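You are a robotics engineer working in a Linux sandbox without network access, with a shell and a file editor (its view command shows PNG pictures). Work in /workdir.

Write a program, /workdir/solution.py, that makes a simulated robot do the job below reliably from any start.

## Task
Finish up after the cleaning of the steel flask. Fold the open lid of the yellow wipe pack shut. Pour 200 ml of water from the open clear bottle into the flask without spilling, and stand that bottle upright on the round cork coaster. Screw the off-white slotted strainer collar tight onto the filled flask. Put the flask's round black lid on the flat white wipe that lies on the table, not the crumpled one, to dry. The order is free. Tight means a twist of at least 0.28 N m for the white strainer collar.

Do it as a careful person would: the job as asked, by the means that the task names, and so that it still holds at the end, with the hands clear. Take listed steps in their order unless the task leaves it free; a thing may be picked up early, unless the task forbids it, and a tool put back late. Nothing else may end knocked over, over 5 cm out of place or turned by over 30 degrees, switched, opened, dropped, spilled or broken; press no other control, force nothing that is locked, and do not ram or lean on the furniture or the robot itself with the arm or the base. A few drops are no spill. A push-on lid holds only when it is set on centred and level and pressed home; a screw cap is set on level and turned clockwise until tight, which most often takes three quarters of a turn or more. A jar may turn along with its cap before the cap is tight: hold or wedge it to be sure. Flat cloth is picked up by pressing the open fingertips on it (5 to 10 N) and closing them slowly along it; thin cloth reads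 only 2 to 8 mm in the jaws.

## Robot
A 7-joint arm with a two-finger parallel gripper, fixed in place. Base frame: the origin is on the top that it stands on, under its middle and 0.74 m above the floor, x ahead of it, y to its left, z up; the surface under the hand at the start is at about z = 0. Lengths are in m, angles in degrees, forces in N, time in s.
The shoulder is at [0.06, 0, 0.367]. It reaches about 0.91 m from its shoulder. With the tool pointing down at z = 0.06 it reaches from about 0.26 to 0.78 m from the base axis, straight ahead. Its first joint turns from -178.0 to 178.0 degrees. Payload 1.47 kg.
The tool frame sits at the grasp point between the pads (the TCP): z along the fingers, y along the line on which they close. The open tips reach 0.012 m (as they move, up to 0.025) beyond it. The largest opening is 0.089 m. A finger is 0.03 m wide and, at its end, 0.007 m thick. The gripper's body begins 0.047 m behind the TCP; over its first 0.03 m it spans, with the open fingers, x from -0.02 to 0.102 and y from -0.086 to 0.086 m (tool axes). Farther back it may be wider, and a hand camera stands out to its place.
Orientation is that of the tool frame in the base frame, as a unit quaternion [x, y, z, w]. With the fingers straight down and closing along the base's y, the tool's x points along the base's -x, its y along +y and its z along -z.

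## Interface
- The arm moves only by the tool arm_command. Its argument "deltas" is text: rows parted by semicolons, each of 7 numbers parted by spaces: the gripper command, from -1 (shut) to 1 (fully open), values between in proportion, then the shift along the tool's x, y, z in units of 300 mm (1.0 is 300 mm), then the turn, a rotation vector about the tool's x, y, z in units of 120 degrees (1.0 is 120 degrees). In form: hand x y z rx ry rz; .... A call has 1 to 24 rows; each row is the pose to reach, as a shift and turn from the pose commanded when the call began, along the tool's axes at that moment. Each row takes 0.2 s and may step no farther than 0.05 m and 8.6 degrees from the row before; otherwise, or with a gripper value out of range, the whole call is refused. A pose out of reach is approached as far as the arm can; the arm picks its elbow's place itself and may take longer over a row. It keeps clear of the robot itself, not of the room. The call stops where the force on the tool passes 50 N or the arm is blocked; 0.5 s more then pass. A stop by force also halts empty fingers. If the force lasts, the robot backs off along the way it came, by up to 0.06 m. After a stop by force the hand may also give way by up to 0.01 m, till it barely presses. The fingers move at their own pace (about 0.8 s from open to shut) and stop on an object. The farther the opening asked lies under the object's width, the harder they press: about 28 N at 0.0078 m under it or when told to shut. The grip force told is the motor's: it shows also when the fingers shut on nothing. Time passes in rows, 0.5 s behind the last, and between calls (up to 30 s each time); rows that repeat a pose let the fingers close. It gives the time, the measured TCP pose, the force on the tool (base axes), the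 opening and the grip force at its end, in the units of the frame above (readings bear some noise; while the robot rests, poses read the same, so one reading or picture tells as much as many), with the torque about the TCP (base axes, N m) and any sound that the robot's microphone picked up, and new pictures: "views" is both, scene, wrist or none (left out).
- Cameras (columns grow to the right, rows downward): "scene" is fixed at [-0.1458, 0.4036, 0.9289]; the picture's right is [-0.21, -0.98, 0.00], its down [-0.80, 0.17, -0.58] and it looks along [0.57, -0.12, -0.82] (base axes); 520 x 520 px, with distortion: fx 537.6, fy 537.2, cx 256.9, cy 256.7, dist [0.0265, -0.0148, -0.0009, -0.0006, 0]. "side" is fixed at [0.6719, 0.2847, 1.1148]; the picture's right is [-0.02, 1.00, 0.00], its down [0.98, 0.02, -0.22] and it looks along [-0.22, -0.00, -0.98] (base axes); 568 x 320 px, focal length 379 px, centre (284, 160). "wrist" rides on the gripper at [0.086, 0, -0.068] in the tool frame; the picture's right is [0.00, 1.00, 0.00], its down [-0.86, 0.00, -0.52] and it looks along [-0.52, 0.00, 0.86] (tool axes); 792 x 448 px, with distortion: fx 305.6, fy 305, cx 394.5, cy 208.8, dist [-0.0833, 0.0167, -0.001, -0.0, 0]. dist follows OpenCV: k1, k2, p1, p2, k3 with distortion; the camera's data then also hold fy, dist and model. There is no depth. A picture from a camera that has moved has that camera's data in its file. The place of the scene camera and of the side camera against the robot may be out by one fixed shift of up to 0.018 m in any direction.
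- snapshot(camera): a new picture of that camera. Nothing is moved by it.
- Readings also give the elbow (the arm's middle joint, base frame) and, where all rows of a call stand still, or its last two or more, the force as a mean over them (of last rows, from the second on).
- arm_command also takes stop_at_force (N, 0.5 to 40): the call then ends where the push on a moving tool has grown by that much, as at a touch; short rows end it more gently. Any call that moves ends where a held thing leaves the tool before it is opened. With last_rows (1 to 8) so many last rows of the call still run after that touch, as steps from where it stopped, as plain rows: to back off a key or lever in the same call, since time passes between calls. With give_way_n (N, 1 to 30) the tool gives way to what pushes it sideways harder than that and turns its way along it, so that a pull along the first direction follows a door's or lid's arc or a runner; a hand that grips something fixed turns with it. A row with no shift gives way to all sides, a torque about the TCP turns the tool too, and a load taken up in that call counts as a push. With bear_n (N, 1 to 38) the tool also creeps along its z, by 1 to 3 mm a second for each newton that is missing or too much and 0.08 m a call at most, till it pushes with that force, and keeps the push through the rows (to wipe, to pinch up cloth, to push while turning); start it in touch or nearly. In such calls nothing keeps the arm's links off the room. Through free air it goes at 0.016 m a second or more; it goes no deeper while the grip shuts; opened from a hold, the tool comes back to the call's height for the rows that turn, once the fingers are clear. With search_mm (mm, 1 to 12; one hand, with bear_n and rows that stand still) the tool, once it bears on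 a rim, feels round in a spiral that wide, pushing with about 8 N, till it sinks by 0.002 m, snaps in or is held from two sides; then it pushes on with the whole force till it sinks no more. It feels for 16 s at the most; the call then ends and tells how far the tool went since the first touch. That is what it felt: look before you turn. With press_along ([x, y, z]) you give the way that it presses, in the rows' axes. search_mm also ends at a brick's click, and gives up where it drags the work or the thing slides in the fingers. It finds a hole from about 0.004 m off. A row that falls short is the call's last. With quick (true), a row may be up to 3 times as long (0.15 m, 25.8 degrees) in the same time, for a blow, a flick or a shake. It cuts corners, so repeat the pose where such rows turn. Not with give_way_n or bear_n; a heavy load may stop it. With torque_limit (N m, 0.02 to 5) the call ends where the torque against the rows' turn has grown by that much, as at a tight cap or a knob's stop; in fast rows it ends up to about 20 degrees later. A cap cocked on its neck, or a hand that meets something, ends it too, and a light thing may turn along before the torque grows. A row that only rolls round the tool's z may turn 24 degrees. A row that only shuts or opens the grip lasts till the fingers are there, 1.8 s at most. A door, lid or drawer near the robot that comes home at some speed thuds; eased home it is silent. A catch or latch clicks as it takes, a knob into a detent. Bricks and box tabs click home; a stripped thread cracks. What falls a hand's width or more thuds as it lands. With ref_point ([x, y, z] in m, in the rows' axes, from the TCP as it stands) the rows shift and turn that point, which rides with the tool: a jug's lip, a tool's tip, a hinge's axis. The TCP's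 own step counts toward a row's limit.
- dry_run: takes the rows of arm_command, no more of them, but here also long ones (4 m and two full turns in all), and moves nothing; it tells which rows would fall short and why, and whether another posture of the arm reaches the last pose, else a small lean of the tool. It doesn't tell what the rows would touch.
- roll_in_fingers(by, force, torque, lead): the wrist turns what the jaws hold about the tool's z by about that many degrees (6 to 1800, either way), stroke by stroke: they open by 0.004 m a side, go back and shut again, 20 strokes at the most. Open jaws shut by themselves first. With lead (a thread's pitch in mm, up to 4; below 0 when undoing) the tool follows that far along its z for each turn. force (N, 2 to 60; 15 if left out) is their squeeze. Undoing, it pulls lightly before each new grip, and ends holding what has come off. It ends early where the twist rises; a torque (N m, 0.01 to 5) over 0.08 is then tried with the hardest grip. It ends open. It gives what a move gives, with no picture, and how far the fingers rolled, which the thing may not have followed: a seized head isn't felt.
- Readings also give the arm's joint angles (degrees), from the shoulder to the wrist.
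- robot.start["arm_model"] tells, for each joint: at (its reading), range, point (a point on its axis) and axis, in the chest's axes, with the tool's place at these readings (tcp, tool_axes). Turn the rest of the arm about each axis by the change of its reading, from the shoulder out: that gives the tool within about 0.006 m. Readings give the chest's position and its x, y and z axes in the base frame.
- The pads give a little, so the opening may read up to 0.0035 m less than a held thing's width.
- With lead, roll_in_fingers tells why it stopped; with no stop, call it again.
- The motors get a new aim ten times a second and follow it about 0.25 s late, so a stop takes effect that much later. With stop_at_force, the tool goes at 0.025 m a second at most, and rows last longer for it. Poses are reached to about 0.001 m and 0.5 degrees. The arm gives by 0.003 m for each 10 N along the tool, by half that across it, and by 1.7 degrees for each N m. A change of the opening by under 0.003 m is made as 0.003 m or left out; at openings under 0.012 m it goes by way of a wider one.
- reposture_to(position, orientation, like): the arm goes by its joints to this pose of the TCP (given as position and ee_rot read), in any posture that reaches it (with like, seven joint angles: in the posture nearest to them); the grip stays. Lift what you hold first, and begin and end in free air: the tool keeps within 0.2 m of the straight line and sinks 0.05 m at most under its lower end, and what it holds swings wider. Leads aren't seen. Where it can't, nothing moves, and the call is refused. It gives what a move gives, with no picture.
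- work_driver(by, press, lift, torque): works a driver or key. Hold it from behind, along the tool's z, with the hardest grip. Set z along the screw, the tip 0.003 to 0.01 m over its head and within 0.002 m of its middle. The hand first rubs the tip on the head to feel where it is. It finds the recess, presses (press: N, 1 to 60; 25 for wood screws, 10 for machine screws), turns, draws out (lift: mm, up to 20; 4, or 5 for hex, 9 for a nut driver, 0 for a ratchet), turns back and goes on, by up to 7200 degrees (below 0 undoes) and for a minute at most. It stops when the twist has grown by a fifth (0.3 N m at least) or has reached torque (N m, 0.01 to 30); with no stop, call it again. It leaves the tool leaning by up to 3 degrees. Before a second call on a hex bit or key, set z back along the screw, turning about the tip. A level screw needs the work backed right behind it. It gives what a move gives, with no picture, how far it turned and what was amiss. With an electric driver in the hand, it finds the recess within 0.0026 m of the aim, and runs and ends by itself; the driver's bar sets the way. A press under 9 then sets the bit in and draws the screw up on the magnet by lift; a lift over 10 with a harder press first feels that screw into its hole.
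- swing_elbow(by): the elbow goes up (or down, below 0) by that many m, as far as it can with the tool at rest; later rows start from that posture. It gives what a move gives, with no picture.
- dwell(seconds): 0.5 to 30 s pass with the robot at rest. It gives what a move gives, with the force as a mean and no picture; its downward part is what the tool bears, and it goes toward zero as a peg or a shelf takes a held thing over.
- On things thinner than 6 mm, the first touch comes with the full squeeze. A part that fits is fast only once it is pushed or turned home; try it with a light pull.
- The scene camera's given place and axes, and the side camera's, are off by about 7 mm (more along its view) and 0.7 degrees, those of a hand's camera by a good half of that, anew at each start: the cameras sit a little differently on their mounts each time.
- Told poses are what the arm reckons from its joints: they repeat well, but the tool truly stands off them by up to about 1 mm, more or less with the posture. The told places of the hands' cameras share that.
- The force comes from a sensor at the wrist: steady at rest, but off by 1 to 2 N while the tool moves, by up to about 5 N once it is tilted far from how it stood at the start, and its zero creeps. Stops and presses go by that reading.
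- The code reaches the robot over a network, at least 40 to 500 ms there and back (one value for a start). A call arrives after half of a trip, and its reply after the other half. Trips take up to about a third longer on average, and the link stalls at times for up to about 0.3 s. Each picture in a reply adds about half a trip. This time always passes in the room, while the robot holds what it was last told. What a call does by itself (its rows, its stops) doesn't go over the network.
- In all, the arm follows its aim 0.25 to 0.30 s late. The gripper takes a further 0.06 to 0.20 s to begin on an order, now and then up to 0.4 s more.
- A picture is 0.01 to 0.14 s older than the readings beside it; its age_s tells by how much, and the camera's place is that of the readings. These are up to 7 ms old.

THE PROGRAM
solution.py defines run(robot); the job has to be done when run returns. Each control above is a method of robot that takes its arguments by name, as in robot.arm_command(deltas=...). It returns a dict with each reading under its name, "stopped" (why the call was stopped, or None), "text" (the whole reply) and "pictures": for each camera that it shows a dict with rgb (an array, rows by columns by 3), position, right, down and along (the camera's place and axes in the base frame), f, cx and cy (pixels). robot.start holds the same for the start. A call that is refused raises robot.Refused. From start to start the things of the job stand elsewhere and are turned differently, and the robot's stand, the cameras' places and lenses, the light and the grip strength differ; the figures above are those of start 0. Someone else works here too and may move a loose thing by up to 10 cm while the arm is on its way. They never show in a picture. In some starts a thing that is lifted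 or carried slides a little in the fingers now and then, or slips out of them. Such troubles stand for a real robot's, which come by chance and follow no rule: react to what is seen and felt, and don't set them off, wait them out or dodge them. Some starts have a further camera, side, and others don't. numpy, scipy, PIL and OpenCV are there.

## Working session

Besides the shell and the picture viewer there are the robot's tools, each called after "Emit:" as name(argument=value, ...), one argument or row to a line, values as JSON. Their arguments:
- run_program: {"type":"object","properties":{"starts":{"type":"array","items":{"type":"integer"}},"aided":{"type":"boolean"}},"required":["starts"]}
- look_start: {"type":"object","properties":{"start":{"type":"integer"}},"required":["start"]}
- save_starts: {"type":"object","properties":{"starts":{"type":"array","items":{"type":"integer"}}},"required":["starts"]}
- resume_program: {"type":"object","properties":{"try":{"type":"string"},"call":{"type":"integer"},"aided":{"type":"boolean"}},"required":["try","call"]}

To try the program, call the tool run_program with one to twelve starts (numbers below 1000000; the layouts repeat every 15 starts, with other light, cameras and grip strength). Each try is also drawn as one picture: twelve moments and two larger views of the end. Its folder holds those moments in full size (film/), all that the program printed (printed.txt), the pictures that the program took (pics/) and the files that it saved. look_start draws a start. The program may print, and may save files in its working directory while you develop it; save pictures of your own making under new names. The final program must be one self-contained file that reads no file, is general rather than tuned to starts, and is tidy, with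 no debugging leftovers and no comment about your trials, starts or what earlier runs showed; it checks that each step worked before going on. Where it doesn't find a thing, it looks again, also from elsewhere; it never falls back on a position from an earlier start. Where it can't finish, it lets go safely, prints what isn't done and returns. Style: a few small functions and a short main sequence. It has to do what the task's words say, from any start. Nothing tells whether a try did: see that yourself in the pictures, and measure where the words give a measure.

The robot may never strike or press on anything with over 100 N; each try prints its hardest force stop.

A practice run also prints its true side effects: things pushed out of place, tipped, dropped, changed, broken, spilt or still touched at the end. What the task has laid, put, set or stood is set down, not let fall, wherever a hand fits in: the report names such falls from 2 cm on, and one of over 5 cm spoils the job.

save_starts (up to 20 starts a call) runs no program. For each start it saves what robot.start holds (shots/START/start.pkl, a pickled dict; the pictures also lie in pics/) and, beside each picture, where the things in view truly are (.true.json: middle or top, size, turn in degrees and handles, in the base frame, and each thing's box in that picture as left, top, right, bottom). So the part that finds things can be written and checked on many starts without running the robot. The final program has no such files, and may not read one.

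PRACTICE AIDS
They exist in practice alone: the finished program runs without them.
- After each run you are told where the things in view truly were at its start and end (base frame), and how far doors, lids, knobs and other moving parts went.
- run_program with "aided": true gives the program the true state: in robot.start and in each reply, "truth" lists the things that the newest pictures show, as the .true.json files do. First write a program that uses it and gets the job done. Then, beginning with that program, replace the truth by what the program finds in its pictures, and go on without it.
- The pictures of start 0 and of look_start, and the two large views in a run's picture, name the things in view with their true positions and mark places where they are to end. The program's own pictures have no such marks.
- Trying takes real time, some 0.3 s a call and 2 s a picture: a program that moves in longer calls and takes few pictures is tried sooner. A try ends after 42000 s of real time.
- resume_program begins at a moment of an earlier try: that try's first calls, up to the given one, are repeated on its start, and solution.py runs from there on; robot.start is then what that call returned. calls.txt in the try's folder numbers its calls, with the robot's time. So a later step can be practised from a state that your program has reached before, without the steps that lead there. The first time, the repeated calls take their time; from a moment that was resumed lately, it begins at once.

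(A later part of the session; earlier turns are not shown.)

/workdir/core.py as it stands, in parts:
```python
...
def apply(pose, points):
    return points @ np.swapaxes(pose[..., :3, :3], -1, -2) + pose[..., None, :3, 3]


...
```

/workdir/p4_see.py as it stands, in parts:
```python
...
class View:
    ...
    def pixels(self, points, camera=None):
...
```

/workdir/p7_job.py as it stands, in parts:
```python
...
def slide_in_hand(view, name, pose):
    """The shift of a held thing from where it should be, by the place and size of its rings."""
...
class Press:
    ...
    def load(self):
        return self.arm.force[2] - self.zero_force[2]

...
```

```bash
cd /workdir && cat t_close.py; ls runs/026_start51 runs/026_start51/film; 
```

```text
import pickle,sys
from p6_moves import *
def load(run):
    import __main__
    C=pickle.load(open(f'{run}/close.pkl','rb'))
    for c in C:
        v=View.__new__(View); v.__dict__.update(c['view']); v.clear=v.clear.astype(np.float32); c['view']=v
    return C
def draw(c,pose=None):
    v=c['view']; img=v.rgb.copy(); img[v.clear==0]//=2; pose=c['pose'] if pose is None else pose
    for h,rs in CIRCLES.get(c['name'],{}).items():
        for r in rs:
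            a=np.linspace(0,6.28,40); P=apply(pose,np.stack([r*np.cos(a),r*np.sin(a),0*a+h],1))
            for p in v.pixels(P): cv2.circle(img,tuple(np.int32(p.round()).tolist()),1,(0,255,0),-1)
    return img[...,::-1]
if __name__=='__main__':
    C=load(sys.argv[1]); 
    if len(sys.argv)==2: print([(i,c['kind'][0],c['name']) for i,c in enumerate(C)])
    else:
        I=[draw(C[int(i)]) for i in sys.argv[2:]]; I+=[0*I[0]]*(len(I)%2)
        cv2.imwrite('v/close.png',np.vstack([np.hstack(I[k:k+2]) for k in range(0,len(I),2)]))
runs/026_start51:
calls.txt
close.pkl
film
film.png
log.txt
map0062.png
map0118.png
map0428.png
map0479.png
map0526.png
map0576.png
map0685.png
mount.pkl
pics
printed.txt
solution.py

runs/026_start51/film:
00_0s.png
01_35s.png
02_76s.png
03_143s.png
04_203s.png
05_297s.png
06_415s.png
07_570s.png
08_742s.png
09_922s.png
10_1082s.png
11_1205s.png
```

View /workdir/runs/026_start51/film.png

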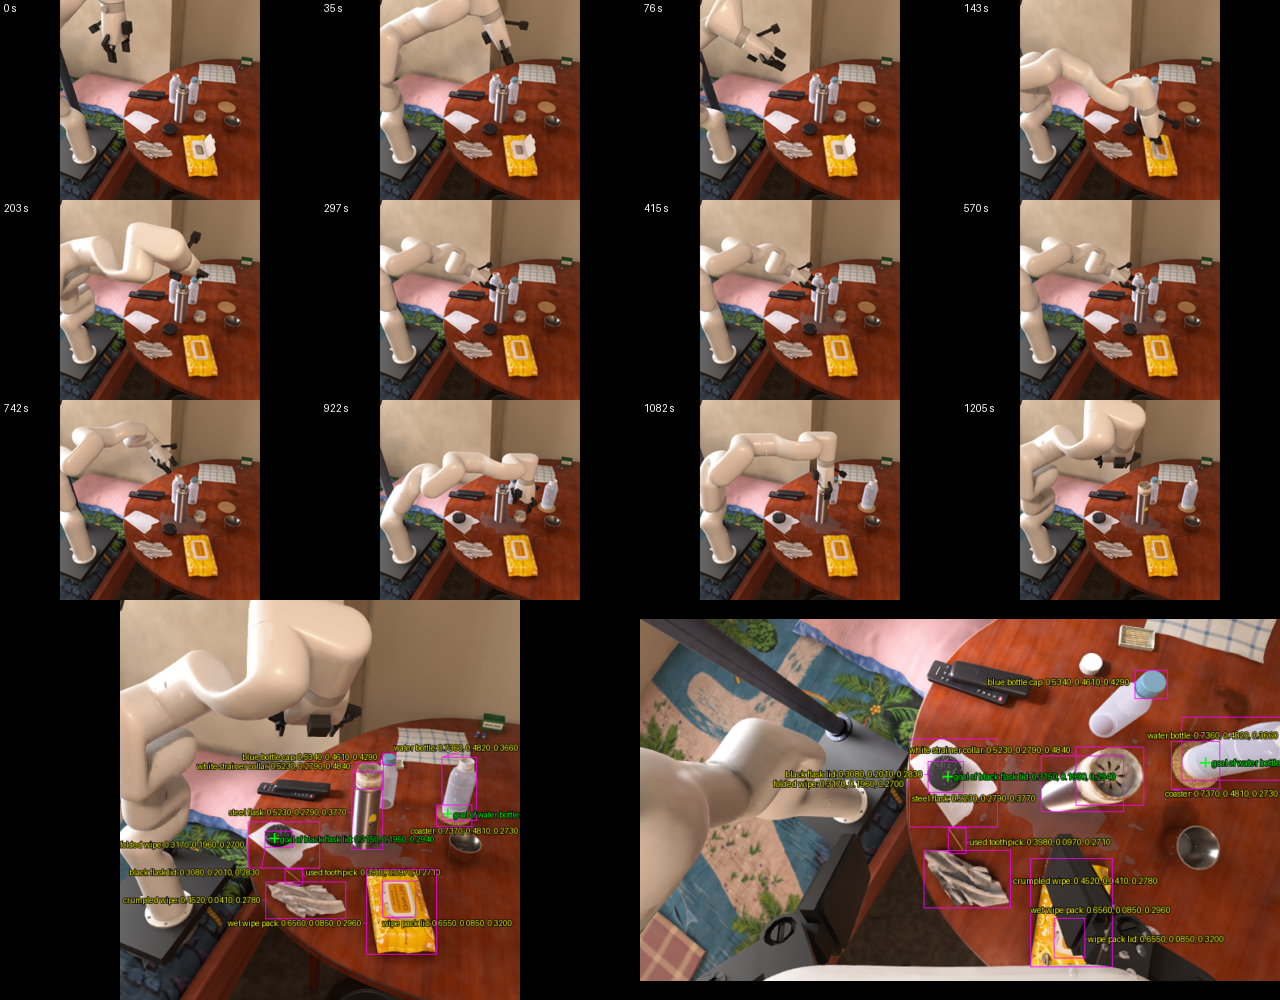

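```bash
cd /workdir && cat > t_sl.py <<'E'
import sys
from t_close import *
from p7_job import *
I=[]
for spec in sys.argv[1:]:
    s,k=spec.split(':')
    C=[c for c in load(f'runs/026_start{s}') if c['kind']=='slide' and c['name']=='bottle']; c=C[int(k)]
    v=c['view']; img=v.rgb.copy(); S=2; img=cv2.resize(img,None,fx=S,fy=S,interpolation=cv2.INTER_CUBIC)
    fit=slide_in_hand(v,'bottle',c['pose'])@c['pose']
    for pose,col in ((c['pose'],(0,255,0)),(fit,(255,0,255))):
        for h,r in ((.179,.018),(0.0,.033),(.13,.0345)):
            a=np.linspace(0,6.28,30); P=apply(pose,np.stack([r*np.cos(a),r*np.sin(a),0*a+h],1))
            for p in v.pixels(P): cv2.circle(img,tuple(np.int32((p*S+.5).round()).tolist()),1,col,-1)
    img=img[:,250:-250]
    cv2.putText(img,spec,(10,30),0,1,(255,255,0),2)
    I.append(cv2.resize(img[...,::-1],None,fx=.7,fy=.7,interpolation=cv2.INTER_AREA))
I+=[0*I[0]]*(len(I)%2)
cv2.imwrite('v/close.png',np.vstack([np.hstack(I[k:k+2]) for k in range(0,len(I),2)]))
E
python3 t_sl.py 51:0 51:1 47:0 46:0
```

```text
(no output)
```

View /workdir/v/close.png

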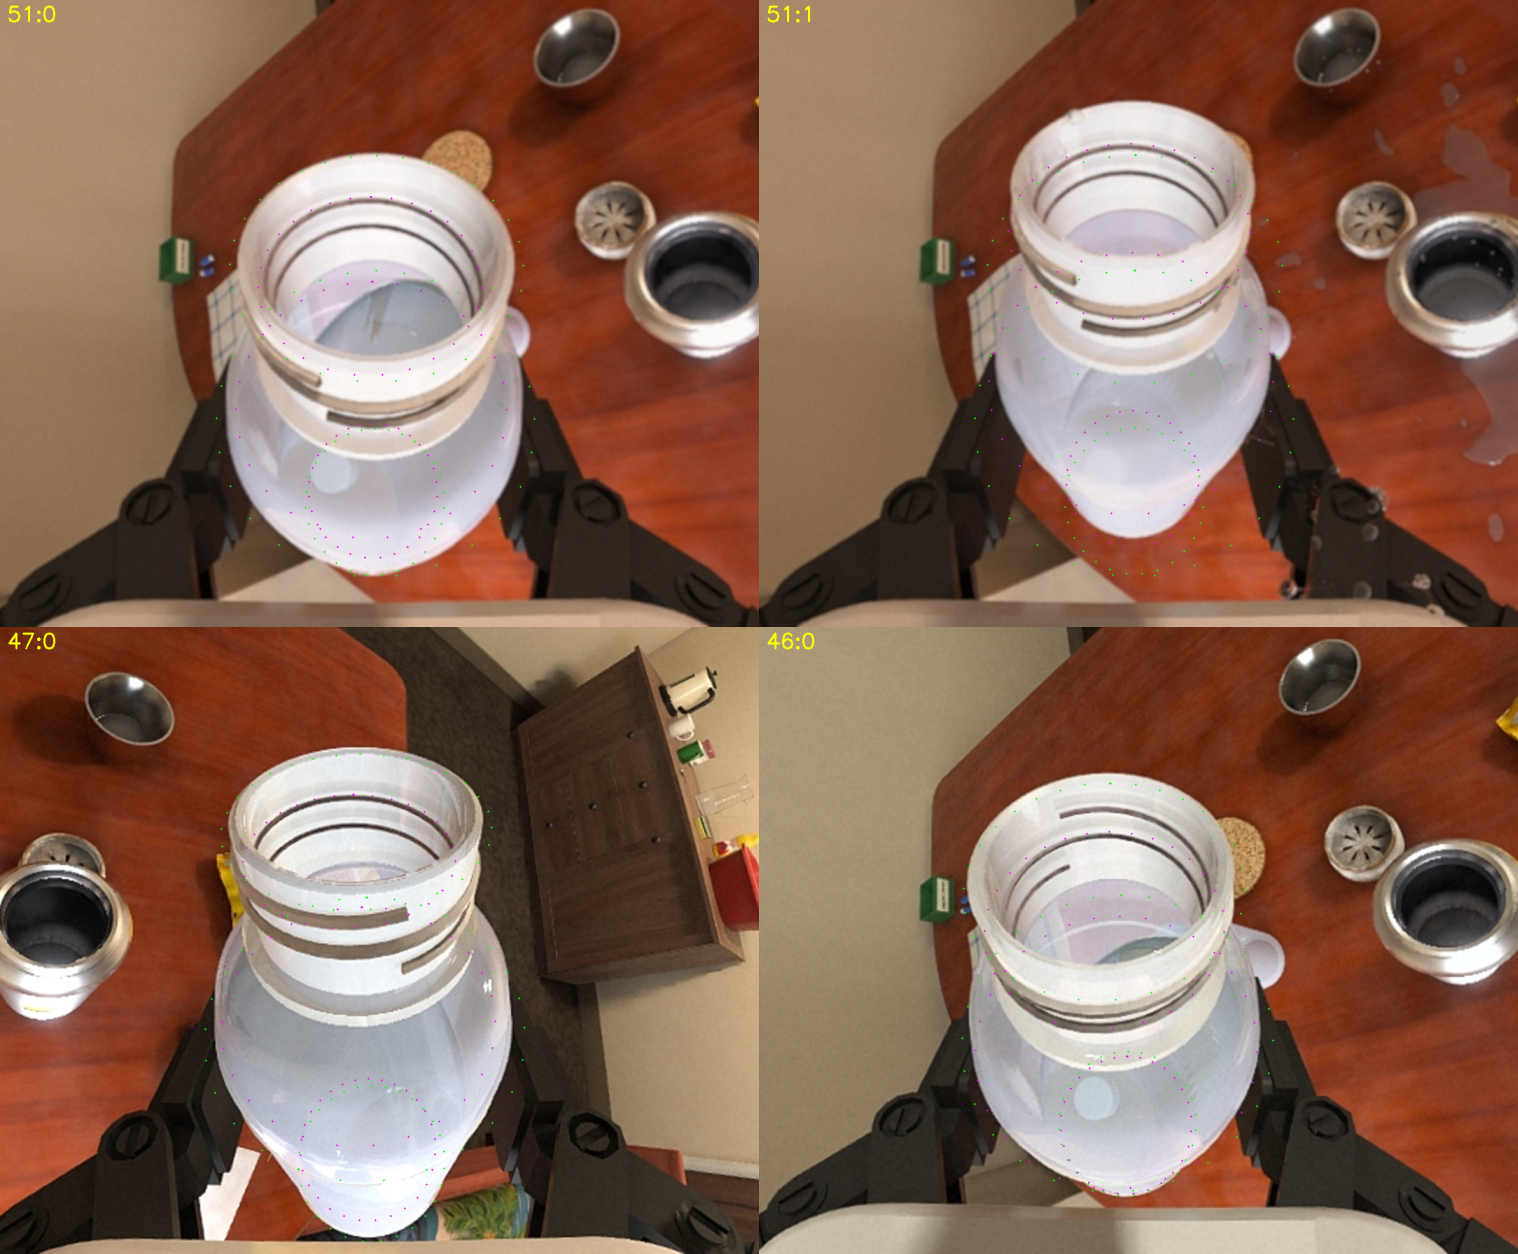

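```bash
cd /workdir
python3 t_sl.py 54:0 60:0 53:2 52:0 48:0 55:0; sed -n 205,222p runs/026_start60/calls.txt | cut -c1-220
```

```text
205 306.4 s dwell
206 306.7 s snapshot
207 309.2 s arm_command
208 310.8 s arm_command
209 312.1 s arm_command
210 316.6 s arm_command
211 320.8 s arm_command
212 327.5 s dwell
213 328.9 s arm_command
214 330.4 s arm_command
215 332.1 s arm_command
216 333.8 s arm_command
217 336.6 s arm_command
218 338.9 s arm_command
219 341.4 s arm_command
220 344.3 s arm_command
221 345.9 s arm_command
222 347.0 s arm_command
```

View /workdir/v/close.png

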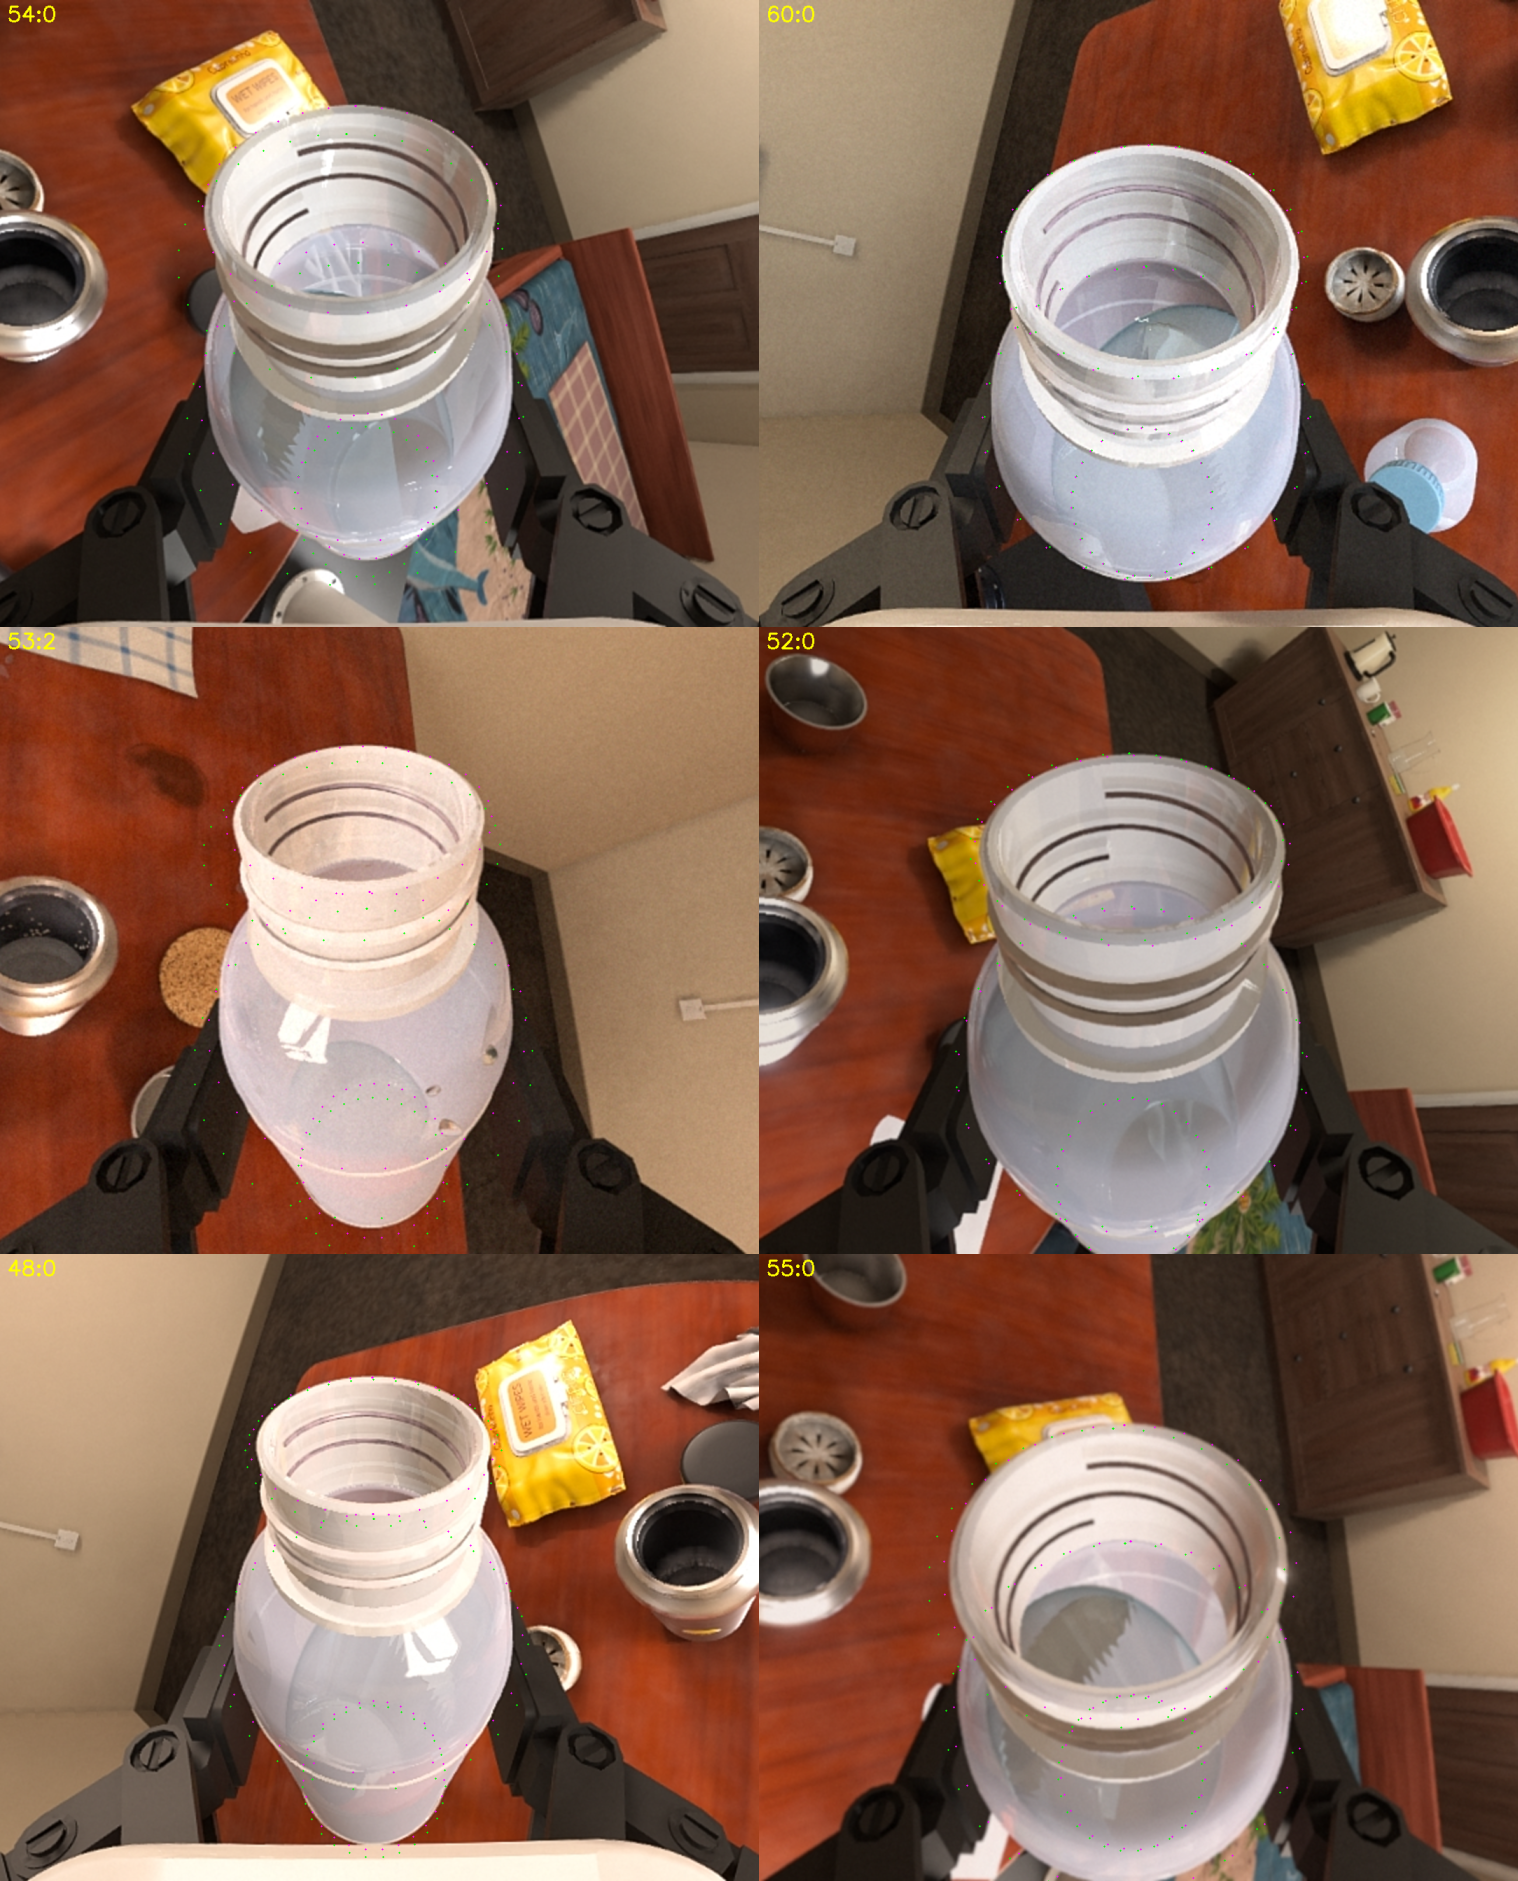

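```bash
cd /workdir && awk '/STEP set the collar/{p=1} p' runs/026_start47/log.txt | grep -v "  find .* 6 reach" | cut -c1-170 | head -90; for s in 46 48 49 50 51 52 53 54 55 59 60; do echo $s $(awk '/STEP set the collar/{p=1} p' runs/026_start$s/log.txt | grep -E "touch" | awk '{print $6}'); done
```

```text
  721 #453 STEP set the collar on the flask
  732 #454 plan n 268 cost 5.6 pitch 60 q [ -48.   19.   -2.   50.   34.  132. -116.] real 3893
  738 #458   find collar 1 reach 0.008 score 0.61 [ 0.665 -0.196  0.27 ] d [-0.5  0.8  0. ]
  745 #461   took collar w 0.062
  752 #466   slide collar [0.6 0.4 0. ] score 0.35
  752 #466   find flask 1 reach 0.008 score 0.60 [ 0.598 -0.141  0.27 ] d [-0.2 -0.1  0. ]
  760 #470   touch True dz 0.6 z 0.5002 F [-0.3  0.1  0.4]
  801 #502   pack 6 0.48 [ 0.526 -0.4    0.27 ] [ 0.2 -0.1  0. ]
  801 #502 seen {'bottle': [0.9413, -0.0452], 'capped bottle': [0.7049, -0.0503], 'closed flask': [0.5984, -0.1399], 'coaster': [0.9386, -0.0462], 'cup': [0.7703, -0.322]
  801 #502 STEP screw the collar tight
  810 #504 plan n 420 cost 1.0 pitch 90 q [ -8.  19.   1.  41.  -3. 130. -15.] real 4014
  815 #508   find closed flask 1 reach 0.008 score 0.47 [ 0.595 -0.14   0.27 ] d [-3.  -0.5  0. ]
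  824 #512   touch True dz 1.7 z 0.4617 F [-0.5 -0.2  0.5]
  826 #513    press 18.0 0 j7 -147 [0.594, -0.1406, 0.4621] F [ 0.7 -0.6 11.1] Tz 0.01 
  828 #514    press 18.0 0 j7 -147 [0.5935, -0.1405, 0.4622] F [ 0.7 -1.  17.7] Tz 0.02 
  830 #515    press 18.0 24.0 j7 -124 [0.5943, -0.1398, 0.4616] F [ 0.9  0.3 17.7] Tz 0.01 
  832 #516    press 18.0 24.0 j7 -101 [0.5948, -0.14, 0.4615] F [ 1.   0.2 17.7] Tz 0.03 
  834 #517    press 18.0 24.0 j7 -77 [0.5955, -0.1398, 0.4611] F [ 1.5  0.2 17.6] Tz 0.02 
  837 #518    press 18.0 24.0 j7 -53 [0.5958, -0.1406, 0.4607] F [ 1.4  0.1 17.5] Tz 0.02 
  839 #519    press 18.0 24.0 j7 -30 [0.5967, -0.1407, 0.4606] F [ 1.3 -1.  17.3] Tz 0.02 
  842 #520    press 18.0 24.0 j7 -6 [0.5966, -0.1415, 0.4603] F [ 2.1 -1.  17.1] Tz 0.04 
  844 #521    press 18.0 24.0 j7 17 [0.5974, -0.1421, 0.4599] F [ 1.4 -2.1 18.3] Tz 0.04 
  846 #522    press 18.0 24.0 j7 41 [0.5976, -0.1424, 0.4596] F [ 0.6 -2.2 17. ] Tz 0.05 
  848 #523    press 18.0 24.0 j7 64 [0.5977, -0.1432, 0.4596] F [ 0.3 -2.8 17.1] Tz 0.05 
  849 #524    press 18.0 24.0 j7 88 [0.5973, -0.1435, 0.4594] F [-0.4 -2.9 18.6] Tz 0.06 
  851 #525    press 18.0 24.0 j7 111 [0.5975, -0.1449, 0.4589] F [-3.  -2.3 17.7] Tz 0.06 
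  852 #526    press 18.0 24.0 j7 134 [0.5968, -0.1448, 0.4586] F [-3.4 -1.6 17.6] Tz 0.04 
  854 #527    press 0.0 0 j7 134 [0.5992, -0.1442, 0.4593] F [-2.4 -0.5  8.3] Tz 0.00 
  856 #528    press 0.0 0 j7 134 [0.6003, -0.1442, 0.4596] F [-0.7 -0.2  1.2] Tz 0.00 
  864 #532   touch True dz 1.7 z 0.4585 F [-0.7 -0.2  0.7]
  865 #533    press 18.0 0 j7 -144 [0.599, -0.1432, 0.4586] F [ 1.1 -0.5 10.6] Tz 0.01 
  867 #534    press 18.0 0 j7 -144 [0.5982, -0.1432, 0.4586] F [ 1.6 -0.4 17. ] Tz -0.01 
  869 #535    press 18.0 24.0 j7 -120 [0.5986, -0.1445, 0.4583] F [ 0.6 -1.8 18.4] Tz 0.05 
  871 #536    press 18.0 24.0 j7 -97 [0.598, -0.1453, 0.4578] F [-0.  -2.4 17.2] Tz 0.04 
  873 #537    press 18.0 24.0 j7 -73 [0.5979, -0.1459, 0.4575] F [-3.4 -2.5 17.3] Tz 0.06 
  874 #538    press 18.0 24.0 j7 -50 [0.5975, -0.1461, 0.4573] F [-4.6 -0.3 18.4] Tz 0.05 
  876 #539    press 18.0 24.0 j7 -27 [0.5978, -0.1452, 0.4574] F [-4.1  0.6 17. ] Tz 0.05 
  878 #540    press 18.0 24.0 j7 -3 [0.5968, -0.1435, 0.4571] F [-3.2  2.  18.5] Tz 0.00 
  881 #541    press 18.0 24.0 j7 21 [0.597, -0.1444, 0.4566] F [ 0.9 -0.2 17.4] Tz 0.01 
  883 #542    press 18.0 24.0 j7 44 [0.5973, -0.1445, 0.4564] F [ 0.9  0.  17.4] Tz 0.00 
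  886 #543    press 18.0 24.0 j7 68 [0.5983, -0.1446, 0.456] F [ 0.8  0.3 17. ] Tz 0.01 
  888 #544    press 18.0 24.0 j7 91 [0.5987, -0.1448, 0.4559] F [ 1.3  0.1 18.1] Tz 0.04 
  890 #545   reply None stopped in row 5: the torque grew by the amount asked; the commanded pose is now the measured one F [ 1.63 -2.17 18.28] w 0.0888 
  890 #545    press 18.0 24.0 j7 114 [0.5992, -0.1463, 0.456] F [ 1.7 -1.8 18.1] Tz -0.01 STOP
  892 #546    press 0.0 0 j7 114 [0.6018, -0.1477, 0.4636] F [-0.1 -0.1  0.1] Tz -0.01 
  899 #550   touch True dz -4.8 z 0.4558 F [-0.8 -0.2  0.8]
  900 #551    press 42.0 0 j7 3 [0.6003, -0.1467, 0.4558] F [ 1.  -0.2 10.5] Tz 0.00 
  902 #552   reply None stopped in row 4: the force on the tool passed its limit at 50 N (the readings are from after the stop); the commanded pose is now the measured on
  902 #552    press 42.0 0 j7 3 [0.5996, -0.1466, 0.456] F [ 1.4  0.3 19.2] Tz 0.01 STOP
  903 #553    press 42.0 0 j7 3 [0.5983, -0.1458, 0.456] F [ 0.6 -0.1 10.2] Tz 0.01 
  905 #554    press 42.0 0 j7 3 [0.5973, -0.1457, 0.456] F [ 0.5 -0.2 20.8] Tz 0.00 
  906 #555    press 42.0 0 j7 3 [0.5965, -0.1454, 0.4561] F [ 0.5 -0.  31. ] Tz 0.00 
  908 #556    press 42.0 0 j7 3 [0.5959, -0.1452, 0.4562] F [ 0.4  0.1 40.3] Tz 0.02 
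  909 #557    press 42.0 2.0 j7 5 [0.5963, -0.1453, 0.4562] F [ 0.4 -0.1 41.9] Tz 0.15 
  911 #558    press 42.0 2.0 j7 6 [0.5971, -0.1455, 0.456] F [ 0.3 -0.2 42.1] Tz 0.16 
  912 #559    press 42.0 2.0 j7 8 [0.5981, -0.146, 0.456] F [ 0.4 -0.7 42.3] Tz 0.17 
  914 #560    press 42.0 2.0 j7 11 [0.5989, -0.1463, 0.456] F [ 0.3 -1.  42.3] Tz 0.17 
  916 #561   reply None stopped in row 4: the force on the tool passed its limit at 50 N (the readings are from after the stop); the commanded pose is now the measured on
  916 #561    press 42.0 2.0 j7 13 [0.6002, -0.1473, 0.4563] F [ 0.3 -0.9 42.5] Tz 0.02 STOP
  917 #562    press 42.0 2.0 j7 14 [0.6011, -0.1469, 0.4564] F [-0.2 -0.6  1. ] Tz 0.01 
  919 #563    press 42.0 2.0 j7 16 [0.5997, -0.1465, 0.4564] F [ 0.  -0.9 10.9] Tz 0.03 
  920 #564    press 42.0 2.0 j7 18 [0.5977, -0.1468, 0.4564] F [-0.3 -0.7 20.7] Tz 0.03 
  922 #565    press 42.0 2.0 j7 20 [0.5972, -0.1467, 0.4563] F [-0.4 -1.  30.7] Tz 0.10 
  923 #566    press 42.0 2.0 j7 22 [0.5964, -0.1464, 0.4565] F [-0.9 -1.1 40.8] Tz 0.14 
  925 #567    press 42.0 2.0 j7 24 [0.5968, -0.1469, 0.4565] F [-1.  -1.3 42.3] Tz 0.16 
  926 #568    press 42.0 2.0 j7 26 [0.5971, -0.1477, 0.4566] F [-1.2 -1.5 42.1] Tz 0.19 
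  928 #569    press 42.0 2.0 j7 28 [0.5976, -0.1483, 0.4565] F [-1.1 -1.6 41.9] Tz 0.17 
  929 #570    press 42.0 2.0 j7 30 [0.5987, -0.1489, 0.4564] F [-1.1 -1.9 41.5] Tz 0.15 
  930 #571   reply None stopped in row 4: the force on the tool passed its limit at 50 N (the readings are from after the stop); the commanded pose is now the measured on
  930 #571    press 42.0 2.0 j7 32 [0.6002, -0.1498, 0.4566] F [-1.8 -2.  43.9] Tz 0.03 STOP
  932 #572    press 42.0 2.0 j7 34 [0.6006, -0.1504, 0.4575] F [ 0.  -0.   0.2] Tz 0.00 
  934 #573    press 42.0 2.0 j7 36 [0.599, -0.1501, 0.4566] F [ 0.2 -0.5  8.6] Tz 0.02 
  935 #574    press 42.0 2.0 j7 38 [0.5975, -0.1493, 0.4567] F [ 0.1 -0.2 19.3] Tz 0.02 
  937 #575    press 42.0 2.0 j7 40 [0.5963, -0.1491, 0.4566] F [-0.4 -0.3 28.5] Tz 0.10 
  938 #576    press 42.0 2.0 j7 42 [0.5957, -0.1493, 0.4567] F [-0.8 -0.4 38.4] Tz 0.15 
  940 #577    press 0.0 0 j7 42 [0.5977, -0.1499, 0.4567] F [-0.4 -0.8 28.9] Tz 0.10 
  941 #578    press 0.0 0 j7 42 [0.6, -0.1507, 0.4564] F [-0.5 -0.8 19.1] Tz 0.03 
  943 #579    press 0.0 0 j7 42 [0.6022, -0.151, 0.4563] F [-0.1 -0.8  9. ] Tz 0.02 
  944 #580    press 0.0 0 j7 42 [0.6031, -0.1516, 0.4564] F [ 0.1 -0.7  2.4] Tz 0.01 
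  946 #581    press 0.0 0 j7 42 [0.6036, -0.1521, 0.4572] F [ 0.  -0.2  0.1] Tz 0.01 
  947 #582 TWIST 0.10
  986 #612   pack 6 0.47 [ 0.526 -0.401  0.27 ] [0.1 0.1 0. ]
  986 #612 seen {'bottle': [0.9407, -0.0455], 'capped bottle': [0.7048, -0.0504], 'closed flask': [0.6091, -0.1658], 'coaster': [0.9387, -0.0463], 'cup': [0.7702, -0.3222
  986 #612 STEP screw the collar tight
 1003 #613 plan n 233 cost 0.4 pitch 20 q [-48.  -4.  -7. 100.  80. 102. -98.] real 4321
 1008 #617   find closed flask 1 reach 0.008 score 0.22 [ 0.612 -0.167  0.27 ] d [ 3.4 -1.6  0. ]
 1014 #620   took closed flask w 0.064
 1026 #626   touch True dz 0.3 z 0.4325 F [-0.1 -0.8 -2.2]
 1074 #660   pack 6 0.48 [ 0.526 -0.401  0.27 ] [-0.  0.  0.]
 1074 #660 seen {'bottle': [0.9415, -0.0456], 'capped bottle': [0.705, -0.0504], 'closed flask': [0.5667, -0.1658], 'coaster': [0.9389, -0.0463], 'cup': [0.7701, -0.3223]
46 0.5 3.4 1.8 3.2
48 -0.7 1.2 3.6 3.0
49 0.9 2.9 2.7 -4.4
50 -0.3 1.5 1.8 3.1
51 -0.5 2.4 3.3 3.1
52 -0.3 0.5 2.6 2.7 3.1 0.5
53 -0.4 -1.2 0.8 2.4 2.9 0.0
54 2.4 4.3 1.4 3.2
55 -1.6 1.2 1.9 3.2
59 -0.3 2.2 3.3 3.6
60 1.7 2.8 2.5 -4.7
```

```bash
cd /workdir && for s in 46 47 48 49 50 51 52 53 54 55 59 60; do echo $s $(grep "press 42.0 2.0" runs/026_start$s/log.txt | sed 's/.*Tz //' | tr -d '\n' ); done; for s in 50 59; do awk '/STEP fold/{p=1} /STEP pour/{p=0} p' runs/026_start$s/log.txt | grep -v "  find" | cut -c1-190; done; awk '/STEP put the black/{p=1} /STEP set the/{p=0} p' runs/026_start50/log.txt | grep -E "lid" | cut -c1-150 | grep -v seen
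```

```text
46 0.08 0.09 0.20 0.23 0.26 0.26 0.31 0.35 0.38
47 0.15 0.16 0.17 0.17 0.02 STOP0.01 0.03 0.03 0.10 0.14 0.16 0.19 0.17 0.15 0.03 STOP0.00 0.02 0.02 0.10 0.15 0.01 0.05 0.03 0.14 0.18 0.21 0.01 STOP0.08 0.11 0.18 0.21 0.24 0.02 STOP0.04 0.09 0.11 0.21 0.14 0.14 0.21 0.08 0.17 0.33 0.37 0.38
48 0.23 0.29 0.33 0.36 0.36
49 0.22 0.23 0.28 0.30 0.34 0.43 0.41
50 0.19 0.26 0.28 0.29 0.32 0.37 0.38
51 0.10 0.13 0.18 0.20 0.22 0.25 0.30 0.32 0.25 0.31 0.29 0.30 0.32 0.31 0.32 0.34 0.34 0.33 0.32 0.29
52 0.12 0.15 0.18 0.22 0.26 0.30 0.31 0.36 0.38
53 0.10 0.07 0.13 0.23 0.24 0.26 0.30 0.31 0.36 0.38
54 0.14 0.11 0.22 0.24 0.30 0.34 0.34 0.31 0.33 0.38 0.28 0.32 0.42 0.36
55 0.09 0.11 0.17 0.22 0.24 0.29 0.30 0.34 0.35 0.40
59 0.28 0.30 0.33 0.36 0.35
60 0.22 0.29 0.29 0.35 0.40
   74 #59 STEP fold the wipe pack's lid shut
   94 #62 plan n 466 cost 0.7 pitch 88 q [ 54.  15.  -0.  99. -14.  41.  28.] real 142
   98 #66   pack 1 0.59 [0.609 0.475 0.001] [1.  2.4 0. ]
  117 #77   reply None None F [-0.3 -0.2 -0.1] w 0.0 SHORT
  117 #77   touch True dz 8.5 z 0.0942 F [-0.3 -0.2 -0.1]
  119 #78    press 8 0 j7 1 [0.6238, 0.4643, 0.0896] F [-0.  -0.1 -0.1] Tz 0.01 
  120 #79    press 12 0 j7 0 [0.6221, 0.4627, 0.0812] F [ 0.1 -0.3 -0. ] Tz 0.01 
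  122 #80    press 16 0 j7 -0 [0.6223, 0.4622, 0.0785] F [-0.2 -1.5  5.6] Tz 0.01 
  123 #81    press 20 0 j7 -1 [0.6222, 0.4621, 0.078] F [-0.5 -0.9 13.9] Tz -0.02 
  125 #82    press 24 0 j7 -1 [0.6222, 0.4622, 0.0778] F [ 0.3 -1.5 19.7] Tz 0.00 
  126 #83   reply click stopped in row 3: the force on the tool passed its limit at 50 N (the readings are from after the stop); the commanded pose is now the measured one F [-0.4 -0.4  1.6]
  126 #83    press 28 0 j7 -1 [0.623, 0.4621, 0.0764] F [-0.4 -0.4  1.5] Tz 0.01 STOP
  174 #118   pack 6 0.48 [0.608 0.471 0.001] [-0.2  0.3  0. ]
  174 #118 seen {'bottle': [0.5717, 0.1368], 'capped bottle': [0.4276, 0.1234], 'coaster': [0.0454, 0.2884], 'collar': [0.4669, 0.2688], 'cup': [0.3638, 0.396], 'flask': [0.5805, 0.2527], 'l
   88 #59 STEP fold the wipe pack's lid shut
  109 #62 plan n 446 cost 0.8 pitch 86 q [50. 28. -6. 83. -8. 58. 43.] real 143
  114 #66   pack 1 0.57 [0.644 0.439 0.001] [0.7 1.2 0. ]
  135 #77   reply None None F [-0.3  0.  -0.1] w 0.0 SHORT
  135 #77   touch True dz -2.2 z 0.0823 F [-0.3  0.  -0.1]
  137 #78    press 8 0 j7 31 [0.6591, 0.4288, 0.0784] F [ 0.1 -0.1  1.9] Tz 0.01 
  139 #79    press 12 0 j7 31 [0.659, 0.4288, 0.078] F [-0.1 -0.6  8.4] Tz 0.02 
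  140 #80    press 16 0 j7 31 [0.6589, 0.4286, 0.0777] F [-1.4 -1.5 13.6] Tz 0.02 
  142 #81    press 20 0 j7 31 [0.6589, 0.4285, 0.0775] F [-1.7 -1.6 18. ] Tz 0.03 
  143 #82   reply click stopped in row 3: the force on the tool passed its limit at 50 N (the readings are from after the stop); the commanded pose is now the measured one F [-0.2  0.2  0.9]
  143 #82    press 24 0 j7 31 [0.6581, 0.4282, 0.0765] F [ 0.1 -0.1  0.6] Tz 0.01 STOP
  198 #117   pack 6 0.46 [0.643 0.436 0.001] [-0.2  0.3  0. ]
  198 #117 seen {'bottle': [0.6868, 0.0749], 'capped bottle': [0.4636, 0.0873], 'coaster': [0.1605, 0.3666], 'collar': [0.5025, 0.2337], 'cup': [0.3983, 0.3587], 'flask': [0.5972, 0.1657], '
  572 #380 STEP put the black lid on the flat wipe
  598 #386   find lid 1 reach 0.008 score 0.01 [0.68  0.308 0.001] d [-6.   4.5  0. ]
  598 #386 TROUBLE the lid is not where it was ['lid_to_wipe:1161', 'carry:1030', 'reach_for:987', 'confirm:1304', 'confirm:966']
  644 #419   find lid 6 reach 0.012 score 0.05 [0.68  0.314 0.001] d [-5.7  9.8  0. ]
  644 #419   find lid 6 reach 0.65 score 0.66 [0.668 0.328 0.001] d 
  644 #419 STEP put the black lid on the flat wipe
  676 #427   find lid 1 reach 0.008 score 0.60 [0.669 0.328 0.001] d [ 0.6 -0.4  0. ]
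  682 #430   took lid w 0.0728
  740 #469   find lid 6 reach 0.012 score 0.64 [0.752 0.155 0.002] d [-2.1  0.8  0. ]
```

```bash
cd /workdir && ls runs/026_start47/film && python3 -c "
import cv2,numpy as np,glob
f=sorted(glob.glob('runs/026_start47/film/*.png')); print(cv2.imread(f[0]).shape)
I=[cv2.imread(f[k]) for k in (4,8,9,11)]
cv2.imwrite('v/m.png',np.vstack([np.hstack(I[:2]),np.hstack(I[2:])]))"
```

```text
00_0s.png
01_39s.png
02_103s.png
03_147s.png
04_205s.png
05_328s.png
06_457s.png
07_704s.png
08_824s.png
09_965s.png
10_1189s.png
11_1375s.png
(400, 640, 3)
```

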